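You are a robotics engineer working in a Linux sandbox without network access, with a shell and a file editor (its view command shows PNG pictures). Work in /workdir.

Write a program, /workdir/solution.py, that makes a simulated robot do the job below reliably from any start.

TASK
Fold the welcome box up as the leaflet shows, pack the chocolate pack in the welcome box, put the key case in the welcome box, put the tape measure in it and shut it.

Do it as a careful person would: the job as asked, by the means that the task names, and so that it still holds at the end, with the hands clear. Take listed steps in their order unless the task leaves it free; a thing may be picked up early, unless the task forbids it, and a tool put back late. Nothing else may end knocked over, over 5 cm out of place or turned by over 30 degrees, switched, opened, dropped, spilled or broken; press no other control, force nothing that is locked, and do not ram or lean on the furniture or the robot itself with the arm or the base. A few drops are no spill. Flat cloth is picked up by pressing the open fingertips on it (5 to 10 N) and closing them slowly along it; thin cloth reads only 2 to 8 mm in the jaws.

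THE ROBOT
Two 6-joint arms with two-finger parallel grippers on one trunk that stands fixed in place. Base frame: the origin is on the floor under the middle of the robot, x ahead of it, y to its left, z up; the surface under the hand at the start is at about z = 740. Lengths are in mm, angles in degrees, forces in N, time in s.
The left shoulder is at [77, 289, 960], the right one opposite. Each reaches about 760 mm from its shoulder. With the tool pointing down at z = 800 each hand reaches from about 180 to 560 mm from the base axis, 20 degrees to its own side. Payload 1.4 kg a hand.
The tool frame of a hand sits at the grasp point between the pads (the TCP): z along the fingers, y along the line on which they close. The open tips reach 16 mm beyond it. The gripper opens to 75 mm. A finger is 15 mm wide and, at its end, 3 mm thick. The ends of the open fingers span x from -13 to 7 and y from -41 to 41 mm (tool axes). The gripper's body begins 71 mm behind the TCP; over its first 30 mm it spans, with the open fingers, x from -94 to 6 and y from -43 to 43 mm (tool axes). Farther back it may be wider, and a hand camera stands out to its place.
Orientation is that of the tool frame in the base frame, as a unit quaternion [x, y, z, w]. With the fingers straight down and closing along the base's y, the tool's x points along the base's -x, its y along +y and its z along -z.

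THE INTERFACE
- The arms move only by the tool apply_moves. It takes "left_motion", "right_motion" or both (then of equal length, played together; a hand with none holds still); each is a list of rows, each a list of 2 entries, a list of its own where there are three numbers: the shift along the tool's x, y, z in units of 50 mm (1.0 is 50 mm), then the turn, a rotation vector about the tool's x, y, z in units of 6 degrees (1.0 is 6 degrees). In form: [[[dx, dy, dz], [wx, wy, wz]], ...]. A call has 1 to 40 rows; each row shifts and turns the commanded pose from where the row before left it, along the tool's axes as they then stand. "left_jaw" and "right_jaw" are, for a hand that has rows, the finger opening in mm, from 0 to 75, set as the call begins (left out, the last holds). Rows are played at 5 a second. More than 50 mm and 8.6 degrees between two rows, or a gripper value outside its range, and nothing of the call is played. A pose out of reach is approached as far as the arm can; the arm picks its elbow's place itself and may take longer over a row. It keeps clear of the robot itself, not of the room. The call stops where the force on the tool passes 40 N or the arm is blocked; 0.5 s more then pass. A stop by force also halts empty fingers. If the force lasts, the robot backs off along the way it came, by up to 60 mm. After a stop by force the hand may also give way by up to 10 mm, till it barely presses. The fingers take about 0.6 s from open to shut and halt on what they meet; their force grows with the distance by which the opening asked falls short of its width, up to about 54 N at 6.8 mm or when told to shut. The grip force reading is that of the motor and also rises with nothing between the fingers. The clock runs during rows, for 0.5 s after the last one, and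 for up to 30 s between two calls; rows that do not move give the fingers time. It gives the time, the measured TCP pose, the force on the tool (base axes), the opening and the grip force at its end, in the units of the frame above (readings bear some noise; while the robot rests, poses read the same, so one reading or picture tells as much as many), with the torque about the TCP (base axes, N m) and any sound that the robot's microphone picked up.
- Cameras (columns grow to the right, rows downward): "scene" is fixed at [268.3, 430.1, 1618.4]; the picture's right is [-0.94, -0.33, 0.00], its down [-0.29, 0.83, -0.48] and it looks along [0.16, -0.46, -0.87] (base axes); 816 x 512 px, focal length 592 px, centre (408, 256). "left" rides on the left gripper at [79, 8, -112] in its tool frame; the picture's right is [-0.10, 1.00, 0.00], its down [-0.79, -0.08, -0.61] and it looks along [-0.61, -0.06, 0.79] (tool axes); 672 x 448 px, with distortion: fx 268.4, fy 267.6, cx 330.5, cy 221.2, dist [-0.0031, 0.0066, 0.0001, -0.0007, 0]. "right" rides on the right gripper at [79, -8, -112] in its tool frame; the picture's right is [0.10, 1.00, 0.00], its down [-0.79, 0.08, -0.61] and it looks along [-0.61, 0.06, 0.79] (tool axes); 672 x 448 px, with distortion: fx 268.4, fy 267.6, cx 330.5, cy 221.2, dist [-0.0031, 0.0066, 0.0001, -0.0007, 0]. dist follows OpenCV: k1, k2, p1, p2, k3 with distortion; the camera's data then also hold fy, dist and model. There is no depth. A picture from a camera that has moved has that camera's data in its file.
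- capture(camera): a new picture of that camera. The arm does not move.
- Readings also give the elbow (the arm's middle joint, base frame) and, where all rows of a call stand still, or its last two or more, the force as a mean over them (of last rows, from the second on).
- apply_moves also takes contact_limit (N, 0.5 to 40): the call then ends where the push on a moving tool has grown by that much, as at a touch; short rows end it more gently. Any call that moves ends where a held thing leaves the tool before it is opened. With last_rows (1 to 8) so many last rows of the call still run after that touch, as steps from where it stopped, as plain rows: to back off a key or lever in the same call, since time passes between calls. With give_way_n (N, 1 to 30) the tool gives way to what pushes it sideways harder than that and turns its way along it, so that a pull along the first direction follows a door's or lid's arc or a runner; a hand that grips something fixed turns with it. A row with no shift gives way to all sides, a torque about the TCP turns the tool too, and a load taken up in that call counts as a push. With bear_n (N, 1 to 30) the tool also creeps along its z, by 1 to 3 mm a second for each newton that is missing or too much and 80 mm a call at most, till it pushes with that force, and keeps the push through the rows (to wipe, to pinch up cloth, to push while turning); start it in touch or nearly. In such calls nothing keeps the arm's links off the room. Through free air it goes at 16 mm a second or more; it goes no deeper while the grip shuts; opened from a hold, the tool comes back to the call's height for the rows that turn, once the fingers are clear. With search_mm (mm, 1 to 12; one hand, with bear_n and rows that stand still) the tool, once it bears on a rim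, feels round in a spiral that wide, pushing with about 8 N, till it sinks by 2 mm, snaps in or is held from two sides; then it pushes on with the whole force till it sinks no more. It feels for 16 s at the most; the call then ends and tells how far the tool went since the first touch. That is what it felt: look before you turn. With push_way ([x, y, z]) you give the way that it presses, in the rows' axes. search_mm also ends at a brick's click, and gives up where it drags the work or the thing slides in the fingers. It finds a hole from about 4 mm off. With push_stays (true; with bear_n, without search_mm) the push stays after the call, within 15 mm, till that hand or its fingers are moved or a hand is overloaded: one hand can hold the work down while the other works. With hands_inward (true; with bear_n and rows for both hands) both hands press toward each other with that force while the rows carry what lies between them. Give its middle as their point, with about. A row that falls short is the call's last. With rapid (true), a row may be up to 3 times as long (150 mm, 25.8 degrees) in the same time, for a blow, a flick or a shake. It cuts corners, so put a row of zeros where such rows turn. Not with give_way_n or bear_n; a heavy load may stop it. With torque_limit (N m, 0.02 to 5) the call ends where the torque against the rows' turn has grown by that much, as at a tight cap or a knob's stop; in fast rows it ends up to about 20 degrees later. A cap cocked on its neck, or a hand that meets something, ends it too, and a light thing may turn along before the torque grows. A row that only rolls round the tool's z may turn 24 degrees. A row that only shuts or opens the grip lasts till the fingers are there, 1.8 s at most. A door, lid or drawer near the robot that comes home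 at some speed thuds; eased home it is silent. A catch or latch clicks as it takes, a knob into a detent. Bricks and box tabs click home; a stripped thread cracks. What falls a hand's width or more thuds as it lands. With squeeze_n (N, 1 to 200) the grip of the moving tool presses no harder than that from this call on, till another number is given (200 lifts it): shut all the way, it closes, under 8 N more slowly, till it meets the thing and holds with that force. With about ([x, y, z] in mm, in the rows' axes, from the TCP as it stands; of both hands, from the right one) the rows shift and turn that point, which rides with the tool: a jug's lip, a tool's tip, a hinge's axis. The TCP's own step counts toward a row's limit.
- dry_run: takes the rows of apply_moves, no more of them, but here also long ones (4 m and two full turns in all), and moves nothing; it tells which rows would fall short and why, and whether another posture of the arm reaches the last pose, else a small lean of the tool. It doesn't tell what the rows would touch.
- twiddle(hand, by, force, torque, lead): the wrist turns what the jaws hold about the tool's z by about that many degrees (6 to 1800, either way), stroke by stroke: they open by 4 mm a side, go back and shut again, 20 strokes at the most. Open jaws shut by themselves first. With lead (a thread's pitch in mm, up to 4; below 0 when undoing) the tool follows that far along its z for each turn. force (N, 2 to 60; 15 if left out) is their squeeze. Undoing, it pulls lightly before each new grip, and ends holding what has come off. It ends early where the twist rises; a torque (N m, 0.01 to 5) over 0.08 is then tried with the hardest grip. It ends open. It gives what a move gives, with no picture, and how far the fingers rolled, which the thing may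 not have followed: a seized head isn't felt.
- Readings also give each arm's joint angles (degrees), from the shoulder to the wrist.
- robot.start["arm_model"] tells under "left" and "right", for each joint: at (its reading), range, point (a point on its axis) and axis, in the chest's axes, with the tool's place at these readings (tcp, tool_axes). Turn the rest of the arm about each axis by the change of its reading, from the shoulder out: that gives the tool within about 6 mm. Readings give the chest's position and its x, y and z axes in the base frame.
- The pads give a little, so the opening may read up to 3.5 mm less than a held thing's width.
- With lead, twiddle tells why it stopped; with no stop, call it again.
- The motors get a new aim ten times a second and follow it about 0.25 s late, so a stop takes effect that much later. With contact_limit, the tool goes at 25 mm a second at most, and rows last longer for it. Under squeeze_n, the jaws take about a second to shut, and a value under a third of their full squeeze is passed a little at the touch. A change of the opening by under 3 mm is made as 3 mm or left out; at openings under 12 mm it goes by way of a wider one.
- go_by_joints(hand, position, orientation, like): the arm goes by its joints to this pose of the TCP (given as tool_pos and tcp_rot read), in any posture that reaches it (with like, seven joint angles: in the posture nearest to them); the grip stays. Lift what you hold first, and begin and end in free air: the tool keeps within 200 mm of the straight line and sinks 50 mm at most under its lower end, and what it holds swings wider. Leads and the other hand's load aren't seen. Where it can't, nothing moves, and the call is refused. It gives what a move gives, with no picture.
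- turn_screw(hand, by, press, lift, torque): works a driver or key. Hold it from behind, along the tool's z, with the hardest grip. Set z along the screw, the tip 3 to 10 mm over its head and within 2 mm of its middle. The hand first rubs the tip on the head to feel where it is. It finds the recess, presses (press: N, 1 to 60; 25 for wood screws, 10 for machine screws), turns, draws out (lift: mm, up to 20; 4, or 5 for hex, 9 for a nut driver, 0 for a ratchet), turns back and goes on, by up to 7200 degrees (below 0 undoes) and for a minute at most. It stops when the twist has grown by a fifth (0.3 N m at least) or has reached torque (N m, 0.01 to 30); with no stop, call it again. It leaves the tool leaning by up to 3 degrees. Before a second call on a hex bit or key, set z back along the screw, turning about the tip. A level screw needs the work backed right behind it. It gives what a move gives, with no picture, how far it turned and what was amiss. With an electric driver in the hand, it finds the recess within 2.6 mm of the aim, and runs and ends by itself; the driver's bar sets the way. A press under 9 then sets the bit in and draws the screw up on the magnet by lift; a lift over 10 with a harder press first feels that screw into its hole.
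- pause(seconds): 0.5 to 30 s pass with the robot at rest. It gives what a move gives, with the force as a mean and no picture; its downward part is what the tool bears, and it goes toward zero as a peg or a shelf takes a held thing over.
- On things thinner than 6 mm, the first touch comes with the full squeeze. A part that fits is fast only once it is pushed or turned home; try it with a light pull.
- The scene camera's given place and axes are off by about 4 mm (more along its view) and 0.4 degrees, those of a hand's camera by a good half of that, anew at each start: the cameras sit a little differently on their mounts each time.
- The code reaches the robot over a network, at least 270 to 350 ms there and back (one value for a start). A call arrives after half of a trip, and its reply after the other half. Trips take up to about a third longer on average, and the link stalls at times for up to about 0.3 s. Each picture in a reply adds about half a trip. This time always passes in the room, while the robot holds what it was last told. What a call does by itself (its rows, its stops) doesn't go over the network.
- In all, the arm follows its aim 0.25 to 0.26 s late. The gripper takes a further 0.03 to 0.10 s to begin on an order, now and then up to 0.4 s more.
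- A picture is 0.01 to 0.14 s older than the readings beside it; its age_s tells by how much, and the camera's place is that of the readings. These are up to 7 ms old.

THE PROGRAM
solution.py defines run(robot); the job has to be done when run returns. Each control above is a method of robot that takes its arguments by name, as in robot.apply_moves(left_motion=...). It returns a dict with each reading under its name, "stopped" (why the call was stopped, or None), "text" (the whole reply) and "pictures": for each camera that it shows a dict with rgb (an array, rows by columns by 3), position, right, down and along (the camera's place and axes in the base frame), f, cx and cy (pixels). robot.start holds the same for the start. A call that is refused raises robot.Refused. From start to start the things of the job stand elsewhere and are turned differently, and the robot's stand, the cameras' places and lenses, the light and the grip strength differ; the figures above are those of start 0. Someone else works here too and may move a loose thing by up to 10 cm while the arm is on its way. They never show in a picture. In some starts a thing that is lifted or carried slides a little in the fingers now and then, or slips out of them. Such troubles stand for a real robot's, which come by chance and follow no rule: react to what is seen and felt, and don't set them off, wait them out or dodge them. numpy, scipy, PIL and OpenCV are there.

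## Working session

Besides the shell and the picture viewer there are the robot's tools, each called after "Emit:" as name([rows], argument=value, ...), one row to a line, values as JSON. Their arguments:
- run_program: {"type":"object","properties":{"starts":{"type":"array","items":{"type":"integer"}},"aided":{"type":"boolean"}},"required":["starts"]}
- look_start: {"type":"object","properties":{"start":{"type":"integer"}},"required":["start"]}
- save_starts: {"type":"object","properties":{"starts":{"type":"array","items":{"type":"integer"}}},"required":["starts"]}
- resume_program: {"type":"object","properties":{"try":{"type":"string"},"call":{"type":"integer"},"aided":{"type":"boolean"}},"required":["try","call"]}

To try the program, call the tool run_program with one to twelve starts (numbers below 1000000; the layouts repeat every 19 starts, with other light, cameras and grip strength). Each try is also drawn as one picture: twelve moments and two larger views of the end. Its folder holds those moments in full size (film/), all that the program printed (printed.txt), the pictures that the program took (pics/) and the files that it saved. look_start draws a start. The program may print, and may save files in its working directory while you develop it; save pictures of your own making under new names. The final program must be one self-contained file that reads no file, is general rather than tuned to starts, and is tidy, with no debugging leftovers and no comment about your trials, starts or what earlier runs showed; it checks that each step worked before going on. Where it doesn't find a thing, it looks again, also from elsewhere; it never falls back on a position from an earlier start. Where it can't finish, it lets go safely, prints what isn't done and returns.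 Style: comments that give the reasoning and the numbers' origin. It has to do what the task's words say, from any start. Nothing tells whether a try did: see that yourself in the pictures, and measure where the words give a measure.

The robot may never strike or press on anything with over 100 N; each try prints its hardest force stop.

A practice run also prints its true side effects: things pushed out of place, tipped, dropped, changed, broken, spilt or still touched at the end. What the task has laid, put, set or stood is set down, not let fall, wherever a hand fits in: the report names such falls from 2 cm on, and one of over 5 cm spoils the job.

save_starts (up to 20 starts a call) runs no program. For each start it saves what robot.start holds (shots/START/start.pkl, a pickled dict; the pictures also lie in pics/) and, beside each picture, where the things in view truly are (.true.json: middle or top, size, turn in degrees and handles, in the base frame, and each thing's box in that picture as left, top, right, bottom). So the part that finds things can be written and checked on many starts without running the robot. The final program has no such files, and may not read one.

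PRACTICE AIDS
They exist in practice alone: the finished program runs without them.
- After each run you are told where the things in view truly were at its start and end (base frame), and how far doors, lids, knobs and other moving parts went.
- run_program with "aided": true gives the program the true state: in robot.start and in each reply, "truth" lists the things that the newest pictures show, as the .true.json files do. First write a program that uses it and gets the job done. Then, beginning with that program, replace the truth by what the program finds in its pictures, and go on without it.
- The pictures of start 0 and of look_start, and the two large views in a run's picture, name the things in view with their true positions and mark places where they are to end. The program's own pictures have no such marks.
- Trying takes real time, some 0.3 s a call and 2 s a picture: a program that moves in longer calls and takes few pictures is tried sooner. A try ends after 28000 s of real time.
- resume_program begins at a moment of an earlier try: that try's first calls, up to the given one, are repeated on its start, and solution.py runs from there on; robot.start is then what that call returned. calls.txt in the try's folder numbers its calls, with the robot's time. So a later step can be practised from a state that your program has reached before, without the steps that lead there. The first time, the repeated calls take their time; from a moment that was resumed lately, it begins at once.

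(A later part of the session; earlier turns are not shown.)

```bash
cd /workdir; cat dev/stub.py dev/dbg.py; cat dev/lg.sh dev/steps.sh dev/ck.py
```

```text
_NAMES = {'front wall': 'front', 'back wall': 'back', 'lid': 'lid', 'tuck flap': 'tuck'}
for _s in HANDS:
    for _a, _b in (('front ear', 'front ear'), ('back ear', 'back ear'), ('outer wall', 'outer'), ('wall top', 'top'), ('inner wall', 'inner'), ('lid wing', 'wing')): _NAMES[_s + ' ' + _a] = _s + ' ' + _b
def known(rig, name): return rig.robot.known.get(name)
def true_place(rig):
    b = known(rig, 'welcome box'); return np.array([*b['centre'][:2], (b['yaw'] + 90 + 180) % 360 - 180])
def gauge(rig):
    if rig.robot.known: rig.gauge = rig.belief.box() @ inv(box_at(true_place(rig))); log('gauge', place_of(rig.belief.box()) - true_place(rig))
def dump(rig, kind, views, **more):
    d = dict(kind=kind, n=rig.robot.n, gauge=getattr(rig, 'gauge', None), known=dict(rig.robot.known), fresh=dict(rig.robot.fresh), angles=dict(rig.angles), place=place_of(rig.belief.box()),
             seen=dict(rig.seen), clicks=dict(rig.clicks), cov=rig.belief.cov[-3:, -3:].copy(), camera=dict(rig.camera), widths={h: rig.width(h) for h in HANDS}, tools={h: rig.where(h) for h in HANDS}, packed=list(rig.packed),
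             pictures=[(v.picture.name, {**{k: x for k, x in v.picture.raw.items() if k != 'rgb'}, 'png': cv2.imencode('.png', v.picture.raw['rgb'])[1]}, v.camera) for v in views], **more)
    pickle.dump(d, open('d%03d_%s.pkl' % (rig.robot.n, kind), 'wb'))
_init = Picture.__init__
def _keep(self, name, data):
    _init(self, name, data); self.raw = data
Picture.__init__ = _keep
def inspected(rig, fit, views):
    dump(rig, 'box', views); a = fit.angles(fit.state); s = '#%d seen %dv q%.2f%s' % (rig.robot.n, len(views), fit.share, '' if fit.sound else '?')
    if rig.robot.known:
        p = fit.state[:3] - place_of(rig.gauge @ box_at(true_place(rig))); p[2] = (p[2] + 90) % 180 - 90
        e = {_ABB[k]: a[v] - known(rig, 'welcome box ' + k)['now'] for k, v in _NAMES.items() if rig.robot.fresh.get('welcome box ' + k, -99) >= rig.robot.n - 2 * len(views) - 1}
        log(s, 'err', vec(p, 1), ' '.join('%s%+d' % (k, round(x)) for k, x in e.items() if abs(x) > 3), '|', truth(rig))
    else: log(s, vec(fit.state[:3]), ' '.join('%s=%d' % (_ABB[k], round(a[v])) for k, v in _NAMES.items() if abs(a[v]) > 2))
def noted(rig, view, name, place, fit, least):
    t = known(rig, name); e = ''
    if place is None or fit < 0.45: return
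    if t and hasattr(rig, 'gauge'):
        e = place - place_of(rig.gauge @ box_at([*t['centre'][:2], t['yaw']])); m = 90 if name[0] == 't' else 180; e[2] = (e[2] + m / 2) % m - m / 2
    if least != 0.75 or len(e) and fit >= least and abs(e).max() > 8: log('   #%d %s %s fit %.2f at %s err %s' % (rig.robot.n, view.picture.name, name, fit, vec(place), vec(e)))
def inside_truth(rig, name):
    t = known(rig, name)
    return '' if not t else 'true %s yaw %d tilt %s' % (vec(carry(inv(box_at(true_place(rig))), t['centre'])), t['yaw'] - true_place(rig)[2], t.get('tilt'))
def mark(rig, what):
    checkpoint(rig, '%03d' % rig.robot.n)
def run(robot):
    rig = restore(robot) if 'CKPT' in globals() else Rig(Counting(robot))
    try: job(rig)
    except (GiveUp, Snag) as e: log('GAVE UP', repr(e)); print('gave up', e)
    except Exception: log(traceback.format_exc()); raise
    log('end', truth(rig), 't', rig.reply['time_s'])
def peek(rig, kind): dump(rig, kind, [rig.view('right'), rig.view('left'), rig.view('scene')])
def probe(rig, label, opening):
    if not rig.robot.known: return state(rig, label)
    a = {k: known(rig, 'welcome box ' + k)['now'] for k in ('lid', 'tuck flap', 'back wall')}
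    l, t = a['lid'] + a['back wall'] - 90, a['tuck flap']
    B = rig.gauge @ box_at(true_place(rig)); T = inv(B) @ rig.where('left')
    tips = carry(T, [[5.5, s * opening / 2, 15.5] for s in (1, -1)]); tips = tips[np.argsort(tips[:, 0])]
    f = carry(inv(tuck_frame(l, t)), tips[0]); r = carry(inv(lid_frame(l)), tips[1]); F = B[:3, :3].T @ rig.load('left'); G = tuck_frame(l, t)[:3, :3].T @ F
    d = tips[1] - tips[0]
    log('%s l=%.0f t=%.0f r=%.0f off=%.0f | rear d=%.0f off=%.0f | tilt %.0f  F%s R%s box %s' % (label, l, t, f[2], f[0], LID - r[2], r[0], np.degrees(np.arctan2(d[2], d[0])), vec(F, 1), vec(B[:3, :3].T @ rig.load('right'), 1), vec(place_of(B) - place_of(rig.belief.box()))))


import pickle, base64, time, traceback
np.set_printoptions(precision=1, suppress=True, linewidth=200)
_LOG = open('log.txt', 'w')
def log(*a):
    print(*a, file=_LOG); _LOG.flush()
class Counting:
    def __init__(s, robot, n=0):
        s._r, s.n, s.start, s.Refused, s.truth, s.calls = robot, n, robot.start, robot.Refused, robot.start.get('truth'), []
        s.known = {t['name']: t for t in s.truth or []}; s.fresh = dict.fromkeys(s.known, n)
    def __getattr__(s, name):
        f = getattr(s._r, name)
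        def call(**kw):
            s.n += 1
            r = f(**kw)
            s.truth = r.get('truth') or s.truth
            for t in r.get('truth') or []: s.known[t['name']] = t; s.fresh[t['name']] = s.n
            if r.get('stopped'): log('   #%d STOPPED' % s.n, r['stopped'], r['left_force'], r['right_force'])
            ex = [l for l in r['text'].split('\n') if not l.startswith(('time_s', 'left_', 'right_', 'left joints', 'right joints', 'chest', 'taken', 'truth', 'stopped', 'stops so far'))]
            if ex and name != 'capture': log('   #%d' % s.n, ex)
            return r
        return call
_ABB = {'front wall': 'F', 'back wall': 'B', 'lid': 'lid', 'tuck flap': 'tuck'}
for _s in ('left', 'right'):
    for _a, _b in (('front ear', 'fe'), ('back ear', 'be'), ('outer wall', 'o'), ('wall top', 't'), ('inner wall', 'i'), ('lid wing', 'w')): _ABB[_s + ' ' + _a] = _s[0].upper() + _b
def truth(rig):
    tr = rig.robot.truth or []
    d = {_ABB[t['name'][12:]]: round(t['now']) for t in tr if 'now' in t}
    b = [t for t in tr if t['name'] == 'welcome box']
    return ' '.join('%s=%d' % (k, d[k]) for k in _ABB.values() if k in d and d[k] != 0) + (' box %d,%d,%d y%d t%d' % (*b[0]['centre'], b[0]['yaw'] + 90, b[0].get('tilt', 0)) if b else '')
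def vec(v, n=0): return '(' + ','.join('%.*f' % (n, x) for x in v).replace('-0,', '0,') + ')'
def state(rig, label='', hands=HANDS):
    B = inv(rig.belief.box()); s = ''
    for h in hands:
        w = carry(B @ rig.where(h), TIP); g = carry(B @ rig.goal[h], TIP)
        s += ' %s %s d%s F%s' % (h[0].upper(), vec(w), vec(w - g), vec(B[:3, :3] @ rig.load(h), 1))
    if rig.holder: s += ' H%s' % vec(rig.force(rig.holder))
    log('#%d %s%s | %s' % (rig.robot.n, label, s, truth(rig)))
def snap(rig, label, *cams):
    for c in cams or ('scene',):
        r = rig.robot.capture(camera=c)['pictures'][c]
        cv2.imwrite('s%03d_%s_%s.png' % (rig.robot.n, label, c[0]), r['rgb'][..., ::-1])
    state(rig, label)
def checkpoint(rig, name, extra=None):
    d = {k: v for k, v in rig.__dict__.items() if k not in ('robot', 'reply', 'arms', 'belief', 'room')}
    if hasattr(rig, 'room'): d['_room'] = {k: v for k, v in rig.room.__dict__.items() if k != 'rig'}
    d['reply'] = {k: v for k, v in rig.reply.items() if k not in ('pictures', 'truth')}
    pickle.dump(dict(d=d, arms={h: a.__dict__ for h, a in rig.arms.items()}, belief=rig.belief.__dict__, n=rig.robot.n, extra=extra, known=rig.robot.known), open('ck_%s.pkl' % name, 'wb'))
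def restore(robot):
    c = min((pickle.loads(base64.b64decode(k)) for k in CKPT), key=lambda c: abs(c['d']['reply']['time_s'] - robot.start['time_s']) + abs(np.array(c['d']['reply']['left_tool_pos']) - robot.start['left_tool_pos']).sum()); rig = Rig.__new__(Rig); rig.__dict__.update(c['d'])
    rig.robot = Counting(robot, c['n']); rig.arms = {}
    rig.robot.known = {**c.get('known', {}), **rig.robot.known}; rig.robot.fresh = {**dict.fromkeys(rig.robot.known, 0), **rig.robot.fresh}
    for h, a in c['arms'].items():
        rig.arms[h] = Arm.__new__(Arm); rig.arms[h].__dict__.update(a)
    rig.belief = Belief(); rig.belief.__dict__.update(c['belief']); rig.extra = c['extra']
    if not isinstance(rig.clicks, dict):
        rig.clicks = rig.__dict__.pop('locked'); rig.rolling = 'left'; rig.__dict__.setdefault('seen', dict(rig.angles))
        x, _, yaw = rig.begun; ahead = max(400.0, x - 45)
        rig._room = dict(nearest=max(300.0, x - 70), turned=np.array([ahead, 0, 90 if yaw > 0 else -90]), home=np.array([ahead + 5, 0, 0]))
    if hasattr(rig, '_room'): rig.room = Workspace.__new__(Workspace); rig.room.__dict__.update(rig._room, rig=rig)
    rig.__dict__.setdefault('bearing', dict.fromkeys(HANDS, TIP)); rig.room.__dict__.setdefault('failed', {n: [] for n in ITEMS})
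    rig.__dict__.setdefault('cramped', False); rig.__dict__.setdefault('laid', None); rig.__dict__.setdefault('askew', {}); rig.room.__dict__.setdefault('put_right', dict.fromkeys(ITEMS, 0))
    for a in rig.arms.values(): a.limits[2, 0] = 36
    if not hasattr(rig, 'push'): rig.push = {h: np.zeros(3) for h in HANDS}
    return rig
def true_angles(rig):
    return {t['name'][12:].replace(' wall', '').replace(' flap', '').replace('wall top', 'top').replace('lid wing', 'wing'): t['now'] for t in rig.robot.truth if 'now' in t}
def true_box(rig):
    b = [t for t in rig.robot.truth if t['name'] == 'welcome box'][0]
    return pose([*b['centre'][:2], TABLE], turn([0, 0, b['yaw'] + 90]))
#!/bin/bash
# lg.sh run-prefix [pattern] : short log
cd /workdir; for d in runs/$1*; do echo "== $d"; grep -v "^sight\|camera shift" $d/log.txt | grep "${2:-.}" | sed -E 's/ (L|R)(fe|be)=(8[3-9]|9[0-9])//g; s/ t0$//; s/ Lo=90 Lt=(89|9[01]) Li=(8[89]|9[01])/ L#/; s/ Ro=90 Rt=(89|9[01]) Ri=(8[89]|9[01])/ R#/; s/,74[12] / /; s/; the commanded pose is now the measured one//; s/ \(the readings are from after the stop\)//; s/STOPPED stopped in/STOP/' | cut -c1-${3:-160}; done
#!/bin/bash
cd /workdir; for d in runs/$1*; do echo "$d: $(grep '^>>' $d/log.txt | uniq -c | awk '$1>1' | sed 's/>> //; s/^ *//' | tr '\n' ';') squeezes $(grep -c squeezed $d/log.txt)"; done
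# usage: from ck import *; rig = load('runs/080_start7/ck_500.pkl')
import os, pickle, base64
_here = os.getcwd(); os.chdir('/tmp')
import glob
exec(''.join(open(f).read() for f in sorted(glob.glob('/workdir/dev/p/*.py')) + ['/workdir/dev/dbg.py', '/workdir/dev/stub.py']), globals())
os.chdir(_here)
def load(f):
    global CKPT
    raw = open(f, 'rb').read(); CKPT = [base64.b64encode(raw)]
    class R: start = pickle.loads(raw)['d']['reply']; Refused = Exception
    return restore(R())
```

```bash
cd /workdir; cat dev/p/90_lid.py
```

```text
# ---------------------------------------------------------------- the lid

def tuck_frame(lid, tuck):
    return lid_frame(lid) @ pose([0, 0, LID], turn([0, -tuck, 0]))


def both(function):
    return {hand: function(hand) for hand in HANDS}


def open_lid(rig):
    """Bend the lid back, out of the way of the hands that pack."""
    hand, other = HANDS

    def holder(z):
        return floor_holder(rig, other, z)

    def against(lid):
        return inbox(rig, hand, carry(lid_frame(lid), [-7, 50, 100]), 0, 40, 78)

    rig.travel({other: holder(110), hand: inbox(rig, hand, (-20, 120, 180), 0, 40, 78)}, jaws=dict.fromkeys(HANDS, 0))
    rig.move({other: holder(15), hand: against(rig.angles["lid"] + 15)})
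    rig.hold_down(other, holder(5), 15)
    angles = np.linspace(rig.angles["lid"], -50, 5)
    rig.angles["lid"] = -22
    rig.move({hand: [against(a) for a in angles]}, 100, push={hand: [box_vector(rig, hand, 2 * lid_frame(a)[:3, 0]) for a in angles]})
    rig.wait(8)
    rig.move({hand: [against(a) for a in (-30, -10, 10)]}, push={hand: np.zeros((3, 3))})
    rig.let_up()
    rig.move({other: [holder(20), holder(120)], hand: [against(10), inbox(rig, hand, (-10, 150, 180), 0, 30, 78)]}, 160)
    rig.belief.box_moved(4, 2)


def swing_wings(rig):
    """Pinch both wings and fold them in. The hands' pulls cancel, so the box needs no holding."""
    lid = rig.angles["lid"]
    begin = both(lambda hand: rig.angles[hand + " wing"] + 8)

    def wing(hand, angle, lid, *place):
        return on_wing(rig, hand, angle, lid, 90, *place)

    rig.travel(both(lambda h: wing(h, begin[h], lid, 90, 70)), jaws=dict.fromkeys(HANDS, 50))
    rig.move(both(lambda h: wing(h, begin[h], lid)), 80)
    rig.move({}, jaws=dict.fromkeys(HANDS, 0), wait=4)
    state(rig, 'pinch %.1f %.1f' % (rig.width('left'), rig.width('right')))  # dev
    if min(rig.width(hand) for hand in HANDS) < 1:
        raise Snag("the fingers missed a wing")
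    rig.angles.update({"lid": 3, "left wing": 52, "right wing": 52})
    rig.move(both(lambda h: [wing(h, a, lid) for a in np.linspace(begin[h], 70, 5)[1:]]), 140, push=dict.fromkeys(HANDS, -2 * UP))
    # The lid is brought upright on the way, where the next step reaches it best.
    rig.move(both(lambda h: [wing(h, 70, a) for a in np.linspace(lid, 16, 4)[1:]]), 80, push=dict.fromkeys(HANDS, -3 * UP))
    for hand in HANDS:      # one at a time, or the wrists would meet
        rig.move({hand: [wing(hand, a, 16) for a in (80, 90, 100)]}, 120)
        state(rig, 'up')  # dev
        rig.wait(7)
        rig.move({hand: [wing(hand, a, 16) for a in (85, 70)]}, 140)
    rig.move(both(lambda h: wing(h, 55, 6)), 100, push=dict.fromkeys(HANDS, np.zeros(3)))
    rig.move({}, jaws=dict.fromkeys(HANDS, 24), wait=2)
    rig.move(both(lambda h: wing(h, 55, 6, 80, 70)))
    rig.belief.box_moved(5, 3)


def clamp_wings(rig):
    """Squeeze each wing almost flat against the lid between the jaws, so that it then stands square.

    The pads do not slide on card, so the front fingertip follows the arc of one point of the wing."""
    lid = rig.angles["lid"]

    def clamp(hand, wing, opening, lid=lid, radius=46.0, drawn=0.0):
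        point = (opening / 2 - CARD / 2 - radius * sind(wing), 92.5 + radius * cosd(wing) + drawn, 64)
        return rig.belief.box() @ lid_frame(lid) @ sided(hand, point, -90, 57)

    def inward(hand, newtons):
        return box_vector(rig, hand, (0, -newtons, 0))

    begin = min(rig.angles[hand + " wing"] for hand in HANDS)
    rig.travel(both(lambda h: clamp(h, begin, 60, drawn=40)), jaws=dict.fromkeys(HANDS, 60))
    rig.move(both(lambda h: clamp(h, begin, 60, drawn=4)))
    rig.angles.update({"lid": 5, "left wing": 90, "right wing": 90})
    rig.move(both(lambda h: [clamp(h, a, 60) for a in np.linspace(begin, 105, 5)[1:]]), 60, push=both(lambda h: inward(h, 2.5)))
    state(rig, 'in')  # dev
    for wing, opening in ((120, 48), (134, 39), (146, 30), (156, 21)):
        rig.move(both(lambda h: clamp(h, wing, opening)), 60, jaws=dict.fromkeys(HANDS, opening), wait=1,
                 push=both(lambda h: inward(h, np.clip(rig.firmer(h) @ inward(h, 1), 1, 6))))
        state(rig, str(wing))  # dev
    rig.move(both(lambda h: clamp(h, 156, 21, 10)), 100)
    state(rig, 'clamped')  # dev
    rig.wait(SET_TIME)
    rig.move(both(lambda h: clamp(h, 125, 48, 8)), jaws=dict.fromkeys(HANDS, 48), push=dict.fromkeys(HANDS, np.zeros(3)), wait=1)
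    rig.move(both(lambda h: [clamp(h, 90, 56, 8), clamp(h, 90, 56, 8, drawn=60)]), 80, jaws=dict.fromkeys(HANDS, 56))
    rig.belief.box_moved(5, 3)


TUCK_REST = 55.0    # a crease springs back to 0.6 of the angle that it was held at, here 94 degrees


def crease_tuck(rig):
    """Fold the tuck flap. The lid is leant back as the flap comes down, or the wrist could not follow it."""
    hand, other = HANDS
    lid, tuck = rig.angles["lid"], rig.angles["tuck"]

    def on_tuck(lid, tuck, v=60.0, radius=33.0):
        return rig.belief.box() @ tuck_frame(lid, tuck) @ sided(hand, (0, v, radius), -90, 36)

    rig.travel({other: on_front(rig, other, 90, 105), hand: on_tuck(lid, tuck, 125, 75)}, jaws={other: 30, hand: 50})
    rig.move({other: on_front(rig, other, 90), hand: on_tuck(lid, tuck)}, 100)
    rig.move({}, jaws=dict.fromkeys(HANDS, 0), wait=4)
    state(rig, 'pinch %.1f %.1f' % (rig.width('left'), rig.width('right')))  # dev
    if min(rig.width(h) for h in HANDS) < 1:
        raise Snag("the fingers missed the tuck flap or the front wall")
    rig.angles.update(lid=0, tuck=TUCK_REST)
    stations = [s for s in ((9, 20), (2, 40), (-6, 60), (-15, 80), (-24, 100)) if s[1] > tuck + 8]
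    rig.move({hand: [on_tuck(*s) for s in stations]}, 100)
    state(rig, 'creased')  # dev
    rig.wait(8)
    rig.move({hand: [on_tuck(-15, 80), on_tuck(-4, 62)]}, 140)
    rig.move({}, jaws={hand: 30, other: 24}, wait=2)
    rig.move({hand: on_tuck(-4, 62, 125, 75), other: on_front(rig, other, 90, 110)})
    rig.belief.box_moved(4, 2)


FORK = 40.0     # how far from the tuck flap's crease the fingertips bear on the flap and on the lid


def fork(rig, point, opening, tilt, finger):
    """The low corner of the left hand's front (-1) or rear (1) fingertip on `point`, the jaws' line rising by `tilt` to the back."""
    middle = point - finger * opening / 2 * np.array([cosd(tilt), 0, sind(tilt)])
    return inbox(rig, "left", (middle[0], 5, middle[2]), -90, 42, 90 + tilt) @ pose([-6, 0, 0])


def on_lid(rig, lid, opening, tilt, off=CARD / 2):
    return fork(rig, carry(lid_frame(lid), [off, 0, LID - FORK]), opening, tilt, 1)


def flap_is_inside(rig, lid):
    """Whether the half shut box's outline fits better with the tuck flap behind the front wall than sticking out."""
    fit = expected_box(rig, [rig.view(hand) for hand in HANDS])[0]
    fit.state = fit.with_creases({"lid": lid, "tuck": 104})
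    fit.climb()
    areas = [sum(map(View.cover, fit.views, fit.frames(fit.with_creases({"tuck": tuck})))) for tuck in (104, 75, 60, 45)]
    log('flap', np.round(areas - areas[0]), fit.state[:3] - fit.expected[:3])  # dev
    return np.argmax(areas) == 0


def backstop(rig, away):
    """The right hand's shut fingertips behind the back wall, or drawn `away` to the right by that share of 110 mm.

    The hand leans away from the box as far as the arm reaches, because the fingers thicken by 18 degrees."""
    def leaning(lean, away):
        point = (HALF_DEPTH + 4.5 + 8 * away, 55 + 110 * away, 52 + 50 * away ** 2)
        return inbox(rig, "right", point, -90, 62 - 8 * away) @ pose(TIP, turn([lean * (away - 1), 0, 0])) @ pose(-TIP)

    return leaning(next((a for a in range(20, 0, -2) if rig.posture("right", leaning(a, 0))[1] > 7), 0), away)


def tuck_in(rig):
    """Push the jaws over the edge between lid and tuck flap, which bends the flap in, and swing the lid down.

    The flap has to be bent by 108 degrees to pass the front wall, but not for long: its spring is what keeps the lid shut.
    The fingertips slide freely on the card. So the lid is taken ahead until its spring holds it against the rear
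    fingertip, which fixes both angles. The 3 N that this takes would slide the box, so the other hand pushes back."""
    hand, other = HANDS
    radius, wide, narrow = 42.0, 54.0, 50.0

    def down_the_lid(tuck, opening=wide):
        return np.sqrt((opening - 2) ** 2 - (radius * sind(tuck)) ** 2) - radius * cosd(tuck)

    def astride(lid, tuck, off=CARD / 2, opening=wide):
        back, _, up = carry(lid_frame(lid), [0, 0, LID - down_the_lid(tuck, opening)]) - carry(tuck_frame(lid, tuck), [0, 0, radius])
        # While the lid is nearly upright, the arm reaches only with the hand leaning toward the robot.
        tilt = max(np.degrees(np.arctan2(up, back)), 16 - lid)
        return fork(rig, carry(tuck_frame(lid, tuck), [off, 0, radius]), opening, tilt, -1)

    def braced(push):
        return {hand: box_vector(rig, hand, push), other: box_vector(rig, other, (-0.8 * max(push[0], 0), 0, 0))}

    def springs(lid, tuck):
        # The flap's crease takes 4 N mm a degree, the lid's 4.8.
        on_flap = 4 * (tuck - TUCK_REST) / radius
        on_top = max(4.8 * lid - on_flap * (radius + LID * cosd(tuck)), 0) / (LID - down_the_lid(tuck))
        return braced(-on_flap * tuck_frame(lid, tuck)[:3, 0] - on_top * lid_frame(lid)[:3, 0])

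    def firmer(most_back):
        back, _, up = rig.firmer(hand) @ rig.belief.box()[:3, :3]
        return braced((np.clip(back, 0, most_back), 0, np.clip(up, -8, -3)))

    above = astride(0, TUCK_REST, 25)
    rig.travel({hand: [rig.eased(hand, above @ pose([0, 0, -70])), above], other: [backstop(rig, 1), backstop(rig, 0.2)]},
               jaws={hand: wide, other: 0})
    rig.angles.update(lid=35, tuck=62)      # what they spring back to if this fails
    # In one quick move, before the lid's crease yields.
    stations = (0, TUCK_REST), (10, 60), (24, 66), (44, 76), (51, 88), (49, 102), (47, 118)
    rig.move({hand: [astride(*s) for s in stations], other: [backstop(rig, 0.2)] + [backstop(rig, 0)] * 6}, 150,
             push=both(lambda h: [springs(*s)[h] for s in stations]))
    probe(rig, 'in', wide)  # dev
    for lid in (50, 56, 62):
        rig.move({hand: astride(lid, 118, opening=narrow)}, 120, jaws={hand: narrow}, push=firmer(4))
        probe(rig, str(lid), narrow)  # dev
    # The flap's end is now about 15 mm below the front wall's top; the lid runs some 4 degrees ahead of the hand.
    for lid, wider, tilt in ((68, 58, 22), (70, 70, 8)):
        rig.move({hand: on_lid(rig, lid, wider, tilt)}, 100, jaws={hand: wider}, push=firmer(0))
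        probe(rig, 'open', wider)  # dev
    rig.travel({other: [backstop(rig, 0.5), backstop(rig, 1)]})
    rig.travel({other: lookout(rig, other)}, jaws={other: 75})
    if not flap_is_inside(rig, 70):
        raise Snag("the tuck flap stayed outside")


def lift_lid(rig):
    """Swing a half shut lid back up by the end of its tuck flap, and keep it there until its crease has set anew."""
    hand, lid, tuck = "left", rig.angles["lid"], rig.angles["tuck"]

    def under(angle, off=0.0, drawn=0.0):
        # The flap's end bears on the front finger's pad and gives way by 0.4 of the lid's turn.
        # Tilted by more than 45 degrees, the wrist would meet the shelf.
        bent = tuck - 0.4 * (lid - angle)
        end = pose(carry(tuck_frame(angle, bent), [0, 0, TUCK]), turn([0, -min(angle + bent, 45), 0]))
        return rig.belief.box() @ end @ sided(hand, (35 - off, 45, drawn - 22), -90, 36)

    rig.travel({hand: under(lid, 12, 50)}, jaws={hand: 70})
    rig.move({hand: under(lid, 12)}, 80)
    state(rig, 'under', [hand])  # dev
    rig.angles.update(lid=3, tuck=tuck - 0.3 * lid)
    # Slowly, so that the crease yields on the way and the push stays too light to slide the box.
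    for angles in np.linspace(lid, -12, 9).reshape(3, 3):
        rig.move({hand: [under(a) for a in angles]}, 25)
        state(rig, 'lifted', [hand])  # dev
    rig.wait(8)
    state(rig, 'held', [hand])  # dev
    rig.move({hand: [under(0, 15), under(0, 25, 60)]}, 100)
    rig.belief.box_moved(10, 4)


def shut_lid(rig):
    """Bring the tuck flap in, unless it is, and keep the lid pressed down with the rear fingertip until its crease has set."""
    hand = "left"
    if rig.angles["lid"] < 65:
        tuck_in(rig)
    else:
        rig.travel({hand: [rig.eased(hand, on_lid(rig, 70, 70, 8, off)) for off in (90, 10)]}, jaws={hand: 70})
    rig.angles.update(lid=90, tuck=90)
    # The front finger is kept high and outside, where it cannot land on the front wall.
    rig.move({hand: [on_lid(rig, a, 70, tilt) for a, tilt in ((76, 0), (83, -6), (90, -10))]}, 60, push={hand: [-5 * UP] * 3})
    state(rig, 'down', [hand])  # dev
    rig.move({}, push={hand: -12 * UP})
    rig.wait(SET_TIME)
    rig.move({}, push={hand: np.zeros(3)})
    rig.move({hand: on_lid(rig, 90, 70, -10, 70)}, 80)
    state(rig, 'left', [hand])  # dev
    rig.belief.box_moved(6, 4)
```

```bash
cd /workdir; for r in 095_start4 095_start15; do awk '/>> rolling the left/{p=1} />> bending/{p=0} p' runs/$r/log.txt | grep -v "^sight" | sed -E 's/ (L|R)(fe|be)=(8[3-9]|9[0-9])//g; s/ t0$//; s/,74[12] / /' | cut -c1-190 | grep -v "roll 90\|roll 105\|roll 120\|swung\|behind" | head -70; echo ======; done
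```

```text
>> rolling the left side wall
#210 thrust L (-6,225,3) d(-2,-3,0) F(0.4,-6.3,0.0) H(1,-2,16) | F=84 B=86 box 396,9 y0
#211 lifted L (-6,207,54) d(-2,-13,5) F(0.5,-4.4,0.0) H(0,-2,15) | F=84 B=86 Lo=7 Lt=19 Li=16 box 396,9 y0
#213 let go L (-4,248,51) d(0,-2,-2) F(-0.4,1.1,1.4) H(1,1,17) | F=84 B=86 Lt=6 Li=4 Rw=9 box 396,9 y0
#215 under L (-2,212,35) d(2,-1,-2) F(-1.0,1.4,1.3) H(1,1,17) | F=84 B=86 Lo=4 Lt=8 Li=5 box 396,9 y0
#216 pinch 2.0 L (-2,215,35) d(2,-4,0) F(-1.8,2.5,1.0) H(2,2,15) | F=84 B=86 Lo=8 Lt=13 Li=12 box 396,9 y0
#224 roll L (-6,112,98) d(-2,-1,-2) F(-0.2,-0.8,-0.8) H(0,2,16) | F=84 B=86 Lo=90 Lt=16 Li=9 Ro=1 box 395,10 y0
#225 roll L (-5,89,78) d(-1,-2,-2) F(-0.9,0.7,-0.3) H(1,1,17) | F=84 B=86 Lo=90 Lt=54 Li=14 Ro=1 box 395,10 y0
#229 roll 135 L (14,82,36) d(-8,-2,-7) F(1.7,-0.5,-3.3) H(-1,2,15) | F=85 B=86 Lo=90 Lt=93 Li=43 Ro=1 box 395,9 y0
#230 roll 150 L (24,90,24) d(-10,2,-9) F(2.6,-1.1,-4.5) H(0,0,17) | F=85 B=86 Lo=90 Lt=95 Li=60 box 395,9 y0
   #232 STOPPED stopped in row 2 (left hand): the held thing left the tool; the commanded pose is now the measured one [0.3, 0.2, 1.4] [-1.0, 0.0, -0.1]
   #235 STOPPED stopped in row 2 (left hand): the held thing left the tool; the commanded pose is now the measured one [-0.3, -0.6, -0.6] [0.1, -0.9, 0.2]
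   #238 STOPPED stopped in row 4 (left hand): the held thing left the tool; the commanded pose is now the measured one [0.0, -0.5, -0.6] [-0.3, 0.6, 0.1]
#239 squeezed 0 8.5 53 L (33,98,21) d(-1,-1,0) F(-0.5,0.3,0.9) H(2,2,10) | F=84 B=85 Lo=90 Lt=70 Li=110 box 398,6 y-1
#242 squeezed 10 10.0 37 L (34,99,21) d(0,0,3) F(-0.8,0.5,-4.2) H(2,1,10) | F=84 B=85 Lo=90 Lt=69 Li=110 box 398,6 y-1
#245 squeezed 12 9.5 25 L (34,99,21) d(0,0,3) F(0.3,0.2,-7.2) H(1,0,12) | F=84 B=85 Lo=90 Lt=69 Li=110 box 398,6 y-1
#248 squeezed 16 9.5 25 L (34,100,21) d(0,1,3) F(0.6,0.3,-10.6) H(0,0,12) | F=84 B=85 Lo=90 Lt=69 Li=110 box 398,6 y-2
#251 squeezed 16 9.0 23 L (35,101,21) d(1,2,3) F(-0.2,0.4,-9.5) H(1,-1,14) | F=84 B=85 Lo=90 Lt=71 Li=109 box 398,6 y-2
#254 squeezed 20 10.5 4 L (34,101,21) d(0,2,3) F(1.2,0.2,-13.9) H(1,0,13) | F=84 B=85 Lo=90 Lt=69 Li=110 box 398,6 y-2
#257 squeezed 0 8.8 34 L (35,98,22) d(1,-1,1) F(0.4,0.1,-1.6) H(0,0,14) | F=84 B=85 Lo=90 Lt=70 Li=110 box 398,6 y-2
#260 squeezed 20 10.0 13 L (33,100,21) d(-1,1,3) F(0.8,0.4,-12.5) H(1,1,12) | F=84 B=85 Lo=90 Lt=69 Li=110 box 398,6 y-2
#263 squeezed 24 10.5 12 L (31,103,16) d(-3,4,-2) F(0.9,0.5,-14.8) H(1,1,13) | F=84 B=85 Lo=90 Lt=69 Li=110 box 398,6 y-2
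#266 squeezed 24 10.5 8 L (31,104,16) d(-3,5,-2) F(0.7,0.5,-14.7) H(0,0,12) | F=84 B=85 Lo=90 Lt=69 Li=110 box 398,6 y-2
#268 pressed L (30,103,15) d(-4,4,-3) F(0.5,0.7,-15.3) H(0,1,12) | F=84 B=85 Lo=90 Lt=70 Li=109 box 398,6 y-2
#270 pressed L (30,102,15) d(-4,3,-3) F(0.6,0.8,-15.5) H(0,0,14) | F=84 B=85 Lo=90 Lt=70 Li=109 box 398,6 y-2
#282 seen 4v q0.97 err (-0.8,-1.2,-0.7) Lt-12 Li-15 | lid=-7 tuck=-1 Lo=90 Lt=69 Li=110 Rw=9 box 398,6 y-1
>> setting the walls upright
#286 pinch 2.0 2.5 L (67,109,114) d(-5,-3,-0) F(0.5,-0.3,-2.1) R (-66,-53,49) d(-1,-1,-2) F(-0.5,-0.2,-0.6) | F=83 lid=-6 Lo=52 Lt=49 Li=63 Lw=22 box 395,3 y-1
#288 upright L (47,109,115) d(-5,-3,0) F(1.5,-0.6,-1.8) R (-60,-53,48) d(-2,-1,-3) F(-0.5,-1.5,-3.2) | F=91 lid=-1 Lo=52 Lt=50 Li=63 Lw=23 box 395,3 y-1 t1
#298 seen 4v q0.94 err (-0.1,-1.3,0.2) Lbe-6 Lt+12 Li-10 | lid=-6 tuck=-1 Lo=51 Lt=50 Li=63 Lw=9 Rw=9 box 391,-1 y0
>> rolling the left side wall
#305 raised L (-5,85,85) d(-1,-1,1) F(-0.1,-2.2,-0.3) H(-1,0,19) | F=84 B=86 Lo=90 Lt=50 Li=63 Lw=9 box 391,-1 y0
#309 roll 135 L (12,86,33) d(-10,2,-9) F(0.4,-0.5,-0.1) H(0,0,19) | F=84 B=86 Lo=87 Lt=65 Li=78 Lw=9 box 391,-2 y0
#310 roll 150 L (22,88,23) d(-12,0,-10) F(0.2,-0.1,-0.1) H(0,0,17) | F=84 B=86 Lo=88 Lt=71 Li=85 Lw=9 box 391,-2 y0
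   #316 STOPPED stopped in row 2 (left hand): the held thing left the tool; the commanded pose is now the measured one [-0.3, 0.4, -0.7] [0.8, 1.5, -0.9]
#317 squeezed 0 9.2 5 L (34,100,22) d(0,1,1) F(0.4,-0.1,-1.4) H(2,1,12) | F=84 B=86 Lo=90 Lt=70 Li=110 Lw=9 box 393,-3 y0
#320 squeezed 10 10.0 8 L (33,100,21) d(-1,1,3) F(1.1,-0.0,-7.0) H(2,1,11) | F=84 B=86 Lo=90 Lt=69 Li=110 Lw=9 box 393,-3 y0
#323 squeezed 12 10.0 9 L (34,101,21) d(0,2,3) F(1.7,-0.1,-9.4) H(1,1,11) | F=84 B=86 Lo=90 Lt=69 Li=110 Lw=9 box 393,-3 y0
#326 squeezed 16 10.5 3 L (34,102,21) d(0,3,3) F(1.1,-0.0,-10.9) H(2,1,11) | F=84 B=86 Lo=90 Lt=69 Li=110 Lw=9 box 393,-3 y0
#329 squeezed 16 10.2 6 L (34,102,21) d(0,3,3) F(0.9,-0.0,-10.4) H(2,0,12) | F=84 B=86 Lo=90 Lt=69 Li=110 Lw=9 box 393,-3 y0
#332 squeezed 20 10.5 7 L (34,103,21) d(0,4,3) F(1.8,-0.1,-14.2) H(0,1,11) | F=84 B=86 Lo=90 Lt=69 Li=110 Lw=9 box 393,-3 y0
#335 squeezed 0 9.0 15 L (34,99,22) d(0,0,1) F(0.0,-0.0,-0.6) H(1,1,14) | F=84 B=86 Lo=90 Lt=70 Li=110 Lw=9 box 393,-3 y0
#338 squeezed 20 10.0 24 L (34,102,20) d(0,3,2) F(-0.0,0.5,-11.5) H(2,1,11) | F=84 B=85 Lo=90 Lt=69 Li=109 Lw=9 box 393,-3 y0
#341 squeezed 24 10.5 11 L (31,105,16) d(-3,6,-2) F(-0.1,0.5,-13.2) H(1,1,11) | F=84 B=85 Lo=90 Lt=69 Li=109 Lw=9 box 393,-3 y0
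#344 squeezed 24 10.8 9 L (31,105,16) d(-3,6,-2) F(0.7,0.3,-14.6) H(2,1,12) | F=84 B=85 Lo=90 Lt=69 Li=110 Lw=9 box 393,-3 y0
#346 pressed L (30,106,15) d(-4,7,-3) F(-0.4,0.7,-14.1) H(0,1,12) | F=84 B=85 Lo=90 Lt=70 Li=109 Lw=9 box 393,-3 y0
#348 pressed L (31,104,15) d(-3,5,-3) F(0.7,0.6,-16.1) H(1,1,11) | F=83 B=85 Lo=90 Lt=70 Li=109 Lw=9 box 393,-3 y0
#360 seen 4v q0.93? err (-1.0,-0.7,-0.1) Lbe-10 Lt-13 Li-14 | lid=-6 tuck=-1 Lo=90 Lt=69 Li=109 Lw=9 Rw=9 box 393,-3 y0
>> setting the walls upright
#364 pinch 2.0 2.5 L (68,110,117) d(1,-2,2) F(0.3,-0.1,-0.8) R (-65,-52,50) d(0,0,-1) F(-0.4,-0.3,-0.0) | F=83 lid=-4 Lo=90 Lt=70 Li=109 Lw=24 box 391,-4 y0
#366 upright L (47,110,116) d(-2,-2,1) F(0.6,-0.0,-0.6) R (-58,-53,49) d(0,-1,-3) F(-0.4,-0.2,-4.6) | F=90 lid=-1 Lo=90 Lt=70 Li=108 Lw=24 box 391,-4 y0
#376 seen 4v q0.93? err (-0.5,-0.9,-0.7) Lfe+4 Lbe-7 Lt-15 Li-13 | lid=-6 tuck=-1 Lo=90 Lt=70 Li=108 Lw=10 Rw=9 box 390,-7 y1
>> rolling the left side wall
#383 raised L (-5,85,87) d(-1,-1,3) F(0.9,-3.9,-1.8) H(0,1,18) | F=84 B=89 Lo=90 Lt=69 Li=109 Lw=10 box 390,-7 y1
#387 roll 135 L (12,85,33) d(-10,1,-9) F(-0.1,-0.2,1.3) H(0,1,17) | F=84 B=86 Lo=87 Lt=64 Li=79 Lw=10 box 390,-7 y1
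#388 roll 150 L (22,90,22) d(-12,1,-11) F(0.4,-0.3,0.2) H(1,1,17) | F=84 B=86 Lo=88 Lt=71 Li=85 Lw=10 box 390,-7 y1
   #392 STOPPED stopped in row 2 (left hand): the held thing left the tool; the commanded pose is now the measured one [0.5, 0.3, -0.3] [-0.1, 0.2, -0.2]
   #395 STOPPED stopped in row 3 (left hand): the held thing left the tool; the commanded pose is now the measured one [0.8, 0.4, -0.4] [0.2, -0.4, 0.4]
#396 squeezed 0 9.2 6 L (33,100,22) d(-1,1,1) F(-0.5,0.1,0.6) H(1,1,11) | F=84 B=86 Lo=90 Lt=70 Li=110 Lw=10 box 392,-8 y0
#399 squeezed 10 9.2 4 L (33,101,20) d(-1,2,2) F(0.2,0.1,-6.0) H(1,0,13) | F=84 B=86 Lo=90 Lt=78 Li=102 Lw=10 box 392,-8 y0
   #400 ['heard: click, click']
#401 pressed L (29,106,13) d(-5,7,-5) F(-0.8,0.9,-13.4) H(2,1,11) | F=88 B=88 Lo=90 Lt=90 Li=91 Lw=10 box 392,-8 y0
#403 pressed L (30,105,13) d(-4,6,-5) F(-0.5,1.0,-13.9) H(1,0,13) | F=88 B=88 Lo=90 Lt=90 Li=89 Lw=10 box 392,-8 y0
#412 seen 2v q0.95 err (-1.0,-0.8,0.2) Rt+5 | Lo=90 Lt=90 Li=89 Lw=10 Rw=9 box 392,-8 y0
======
>> rolling the left side wall
#235 thrust L (-3,224,2) d(1,-5,-0) F(0.5,-5.8,1.3) H(0,-4,19) | F=85 B=83 box 409,2 y-1
#236 lifted L (-4,210,55) d(0,-10,6) F(0.6,-5.5,-1.1) H(-1,-4,21) | F=85 B=83 Lo=4 Lt=20 Li=15 box 409,2 y-1
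#238 let go L (-5,251,52) d(-1,0,-1) F(-0.0,-0.1,-0.2) H(0,-1,19) | F=85 B=83 Lt=6 Li=2 Rw=10 box 409,2 y-1
#240 under L (-3,214,36) d(1,2,-0) F(0.5,-0.2,0.7) H(-1,-1,20) | F=85 B=83 Lo=3 Lt=9 Li=4 box 409,2 y-1
#241 pinch 2.2 L (-3,219,36) d(1,0,1) F(0.2,0.0,-0.2) H(0,0,18) | F=85 B=83 Lo=6 Lt=16 Li=12 box 409,3 y-1
#249 roll L (-6,114,100) d(-2,0,0) F(1.7,-3.2,-3.1) H(0,1,20) | F=85 B=82 Lo=90 Lt=16 Li=7 box 409,4 y-1
#250 roll L (-7,90,80) d(-3,-2,0) F(2.4,-2.7,-6.7) H(0,-1,18) | F=85 B=82 Lo=90 Lt=51 Li=14 box 409,4 y-1
#254 roll 135 L (14,82,38) d(-8,-2,-4) F(-0.6,0.2,1.5) H(-2,-1,20) | F=85 B=84 Lo=90 Lt=84 Li=51 box 409,4 y-1
#255 roll 150 L (25,89,26) d(-9,1,-7) F(0.5,-0.6,-0.9) H(0,0,20) | F=85 B=84 Lo=89 Lt=88 Li=66 box 409,3 y-1
   #257 STOPPED stopped in row 2 (left hand): the held thing left the tool; the commanded pose is now the measured one [-0.6, -1.3, 0.6] [0.1, 0.4, -0.4]
   #258 STOPPED stopped in row 1 (left hand): the held thing left the tool; the commanded pose is now the measured one [0.5, -0.5, -0.1] [-0.5, 0.2, -0.2]
   #263 STOPPED stopped in row 2 (left hand): the held thing left the tool; the commanded pose is now the measured one [0.3, -0.7, 0.4] [-0.4, 1.0, -0.7]
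#264 squeezed 0 8.4 50 L (34,98,24) d(0,-1,3) F(0.5,-0.0,-0.7) H(0,1,13) | F=85 B=83 Lo=90 Lt=69 Li=111 box 410,2 y-2
#267 squeezed 10 10.6 9 L (31,97,19) d(-3,-2,1) F(0.7,0.6,-7.0) H(1,0,13) | F=85 B=83 Lo=90 Lt=69 Li=109 box 410,2 y-2
#270 squeezed 12 10.4 15 L (31,97,19) d(-3,-2,1) F(0.7,0.7,-7.9) H(1,0,13) | F=85 B=83 Lo=90 Lt=69 Li=109 box 410,2 y-2
#273 squeezed 16 10.5 9 L (31,97,18) d(-3,-2,0) F(0.1,1.1,-9.7) H(1,0,13) | F=85 B=83 Lo=90 Lt=69 Li=109 box 410,2 y-2
#276 squeezed 16 9.7 22 L (31,97,18) d(-3,-2,-0) F(-0.4,1.2,-8.9) H(1,1,12) | F=85 B=83 Lo=90 Lt=69 Li=110 box 410,2 y-2
#279 squeezed 20 10.4 6 L (29,98,16) d(-5,-1,-2) F(0.6,1.1,-12.0) H(2,1,13) | F=85 B=83 Lo=90 Lt=69 Li=110 box 410,2 y-2
#282 squeezed 0 9.0 12 L (33,98,22) d(-1,-1,1) F(-0.3,0.4,-0.1) H(1,0,14) | F=85 B=83 Lo=90 Lt=69 Li=111 box 410,2 y-2
#285 squeezed 20 9.9 21 L (29,98,16) d(-5,-1,-2) F(-0.2,1.3,-10.4) H(2,1,11) | F=85 B=83 Lo=90 Lt=69 Li=110 box 410,1 y-2
#288 squeezed 24 10.8 5 L (26,99,14) d(-8,0,-4) F(1.6,1.1,-15.4) H(1,0,12) | F=85 B=83 Lo=90 Lt=69 Li=110 box 410,2 y-2
#291 squeezed 24 10.6 6 L (26,99,14) d(-8,0,-4) F(1.1,1.2,-14.6) H(1,1,13) | F=85 B=83 Lo=90 Lt=69 Li=110 box 410,2 y-2
#293 pressed L (25,99,12) d(-9,0,-6) F(0.8,1.4,-15.3) H(1,1,14) | F=85 B=83 Lo=90 Lt=70 Li=109 box 410,2 y-2
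#295 pressed L (25,98,11) d(-9,-1,-7) F(0.8,1.6,-15.0) H(2,0,12) | F=85 B=83 Lo=90 Lt=70 Li=109 box 410,2 y-2
#307 seen 4v q0.93? err (1.7,-0.4,-0.8) Lbe-11 Lt-12 Li-15 Rt+3 Ri-4 | lid=-1 tuck=-2 Lo=90 Lt=69 Li=109 Rw=10 box 410,2 y-2
   #307 right tape measure fit 0.81 at (508,289,71) err (2,-4,11)
>> setting the walls upright
#311 pinch 2.1 2.5 L (68,111,114) d(-3,-2,-0) F(0.6,-0.3,-1.2) R (-63,-52,50) d(1,0,-1) F(-0.3,-0.2,-0.2) | F=82 lid=3 Lo=52 Lt=46 Li=65 Lw=22 box 410,-2,744 y-1 t3
#313 upright L (44,110,115) d(-3,-2,1) F(2.1,-1.2,-1.9) R (-60,-53,45) d(-2,-1,-7) F(-0.8,-2.1,-1.7) | F=91 lid=7 Lo=52 Lt=47 Li=65 Lw=22 box 409,-3,743 y-2 t1
#323 seen 4v q0.92 err (1.0,-0.3,-0.3) Lbe-11 Lt+6 Li-3 | lid=1 tuck=-1 Lo=51 Lt=47 Li=65 Lw=9 Rw=10 box 410,-5 y-2
>> rolling the left side wall
#330 raised L (-7,85,85) d(-3,-2,1) F(0.2,-2.0,-0.4) H(0,-1,19) | F=84 B=83 Lo=90 Lt=47 Li=65 Lw=9 box 410,-5 y-2
#334 roll 135 L (13,86,44) d(-9,2,2) F(4.8,-2.2,-7.6) H(-1,-2,19) | F=84 B=83 Lo=86 Lt=58 Li=78 Lw=9 box 411,-5 y-3
#335 roll 150 L (22,88,22) d(-12,0,-11) F(0.4,-0.0,-0.3) H(0,-1,20) | F=84 B=83 Lo=88 Lt=68 Li=88 Lw=9 box 411,-5 y-3
   #339 STOPPED stopped in row 2 (left hand): the held thing left the tool; the commanded pose is now the measured one [-0.3, -0.1, -0.1] [-0.2, 0.1, -0.2]
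   #342 STOPPED stopped in row 3 (left hand): the held thing left the tool; the commanded pose is now the measured one [0.7, -0.4, -0.6] [0.4, 0.3, -0.7]
#343 squeezed 0 9.1 8 L (33,99,22) d(-1,0,1) F(-0.3,0.2,0.3) H(2,0,13) | F=84 B=83 Lo=90 Lt=69 Li=111 Lw=9 box 411,-5 y-3
#346 squeezed 10 9.9 8 L (32,98,19) d(-2,-1,1) F(0.0,0.5,-5.2) H(2,2,12) | F=84 B=83 Lo=90 Lt=69 Li=110 Lw=9 box 411,-5 y-3
#349 squeezed 12 9.9 10 L (32,98,18) d(-2,-1,0) F(-0.2,0.7,-5.8) H(0,0,14) | F=84 B=83 Lo=90 Lt=69 Li=110 Lw=9 box 411,-5 y-3
#352 squeezed 16 10.4 2 L (31,98,17) d(-3,-1,-1) F(-0.3,0.9,-7.8) H(2,1,12) | F=84 B=83 Lo=90 Lt=69 Li=110 Lw=9 box 411,-5 y-3
#355 squeezed 16 10.4 8 L (31,98,17) d(-3,-1,-1) F(0.2,0.7,-8.5) H(1,1,12) | F=84 B=83 Lo=90 Lt=69 Li=110 Lw=9 box 411,-5 y-3
#358 squeezed 20 10.1 8 L (30,99,16) d(-4,0,-2) F(-0.0,1.0,-10.6) H(2,0,12) | F=84 B=83 Lo=90 Lt=69 Li=110 Lw=9 box 411,-5 y-3
#361 squeezed 0 9.0 15 L (34,99,22) d(0,0,1) F(-1.0,0.2,1.3) H(1,0,13) | F=84 B=83 Lo=90 Lt=69 Li=111 Lw=9 box 411,-5 y-3
#364 squeezed 20 9.7 20 L (30,99,16) d(-4,0,-2) F(-1.4,1.3,-8.9) H(1,0,12) | F=83 B=83 Lo=90 Lt=69 Li=110 Lw=9 box 411,-5 y-3
#367 squeezed 24 10.4 6 L (27,100,13) d(-7,1,-5) F(0.0,1.2,-13.1) H(1,0,12) | F=83 B=83 Lo=90 Lt=69 Li=110 Lw=9 box 411,-5 y-3
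#370 squeezed 24 10.1 9 L (27,100,13) d(-7,1,-5) F(-0.3,1.3,-12.9) H(0,1,12) | F=83 B=83 Lo=90 Lt=69 Li=110 Lw=9 box 411,-5 y-3
#372 pressed L (26,100,10) d(-8,1,-8) F(0.1,1.5,-14.7) H(0,0,12) | F=83 B=83 Lo=90 Lt=70 Li=109 Lw=9 box 411,-5 y-3
#374 pressed L (26,98,11) d(-8,-1,-7) F(-0.9,1.9,-13.4) H(2,0,13) | F=83 B=83 Lo=90 Lt=70 Li=109 Lw=9 box 411,-5 y-3
#386 seen 4v q0.93? err (1.7,-0.1,-0.3) Lbe-12 Lt-12 Li-15 | lid=1 tuck=-1 Lo=90 Lt=69 Li=109 Lw=9 Rw=10 box 411,-5 y-3
   #386 right tape measure fit 0.78 at (508,289,68) err (2,-3,9)
>> setting the walls upright
#390 pinch 2.1 2.7 L (66,110,116) d(0,-1,1) F(0.6,-0.1,-0.5) R (-66,-52,49) d(-1,0,-2) F(-1.0,-1.6,1.3) | F=82 lid=1 Lo=52 Lt=46 Li=66 Lw=24 box 412,-6 y-3
#392 upright L (41,110,115) d(-2,-1,1) F(1.2,-0.8,-1.2) R (-59,-53,48) d(-1,-1,-3) F(-0.5,-1.2,-3.2) | F=90 lid=7 Lo=51 Lt=50 Li=67 Lw=23 box 412,-6 y-3
#402 seen 4v q0.92 err (1.4,-0.2,-0.8) Lbe-6 Lt+6 Li-3 | lid=2 tuck=-1 Lo=51 Lt=50 Li=66 Lw=11 Rw=10 box 411,-8 y-2
>> rolling the left side wall
#409 raised L (-8,85,84) d(-4,-2,0) F(0.3,-1.8,0.2) H(-1,0,19) | F=85 B=83 Lo=90 Lt=49 Li=65 Lw=11 box 411,-8 y-2
#413 roll 135 L (12,87,44) d(-10,3,1) F(4.7,-2.3,-7.1) H(0,0,19) | F=85 B=84 Lo=86 Lt=57 Li=79 Lw=11 box 412,-8 y-3
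#414 roll 150 L (20,88,22) d(-14,0,-11) F(2.1,-0.5,-2.9) H(0,0,20) | F=85 B=84 Lo=88 Lt=68 Li=88 Lw=11 box 412,-8 y-3
   #418 STOPPED stopped in row 2 (left hand): the held thing left the tool; the commanded pose is now the measured one [-0.3, -0.4, -0.5] [0.4, -0.6, 0.2]
#421 squeezed 0 9.2 7 L (33,99,21) d(-1,0,0) F(-1.9,0.6,2.8) H(0,0,13) | F=85 B=83 Lo=90 Lt=70 Li=110 Lw=11 box 412,-8 y-3
#424 squeezed 10 9.4 5 L (31,99,18) d(-3,0,-0) F(0.1,0.5,-5.0) H(0,0,15) | F=85 B=83 Lo=90 Lt=79 Li=101 Lw=11 box 412,-8 y-3
   #425 ['heard: click, click']
#426 pressed L (25,99,10) d(-9,0,-8) F(0.4,1.5,-14.8) H(1,1,10) | F=88 B=88 Lo=90 Lt=90 Li=90 Lw=11 box 412,-8 y-3
#428 pressed L (26,99,10) d(-8,0,-8) F(2.0,1.2,-17.3) H(1,0,12) | F=88 B=88 Lo=90 Lt=91 Li=89 Lw=11 box 412,-8 y-3
#437 seen 2v q0.96 err (1.2,-0.0,-0.8) Rt+3 | tuck=-1 Lo=90 Lt=91 Li=89 Lw=11 Rw=10 box 412,-8 y-3
   #437 right tape measure fit 0.76 at (508,291,69) err (2,-2,9)
======
```

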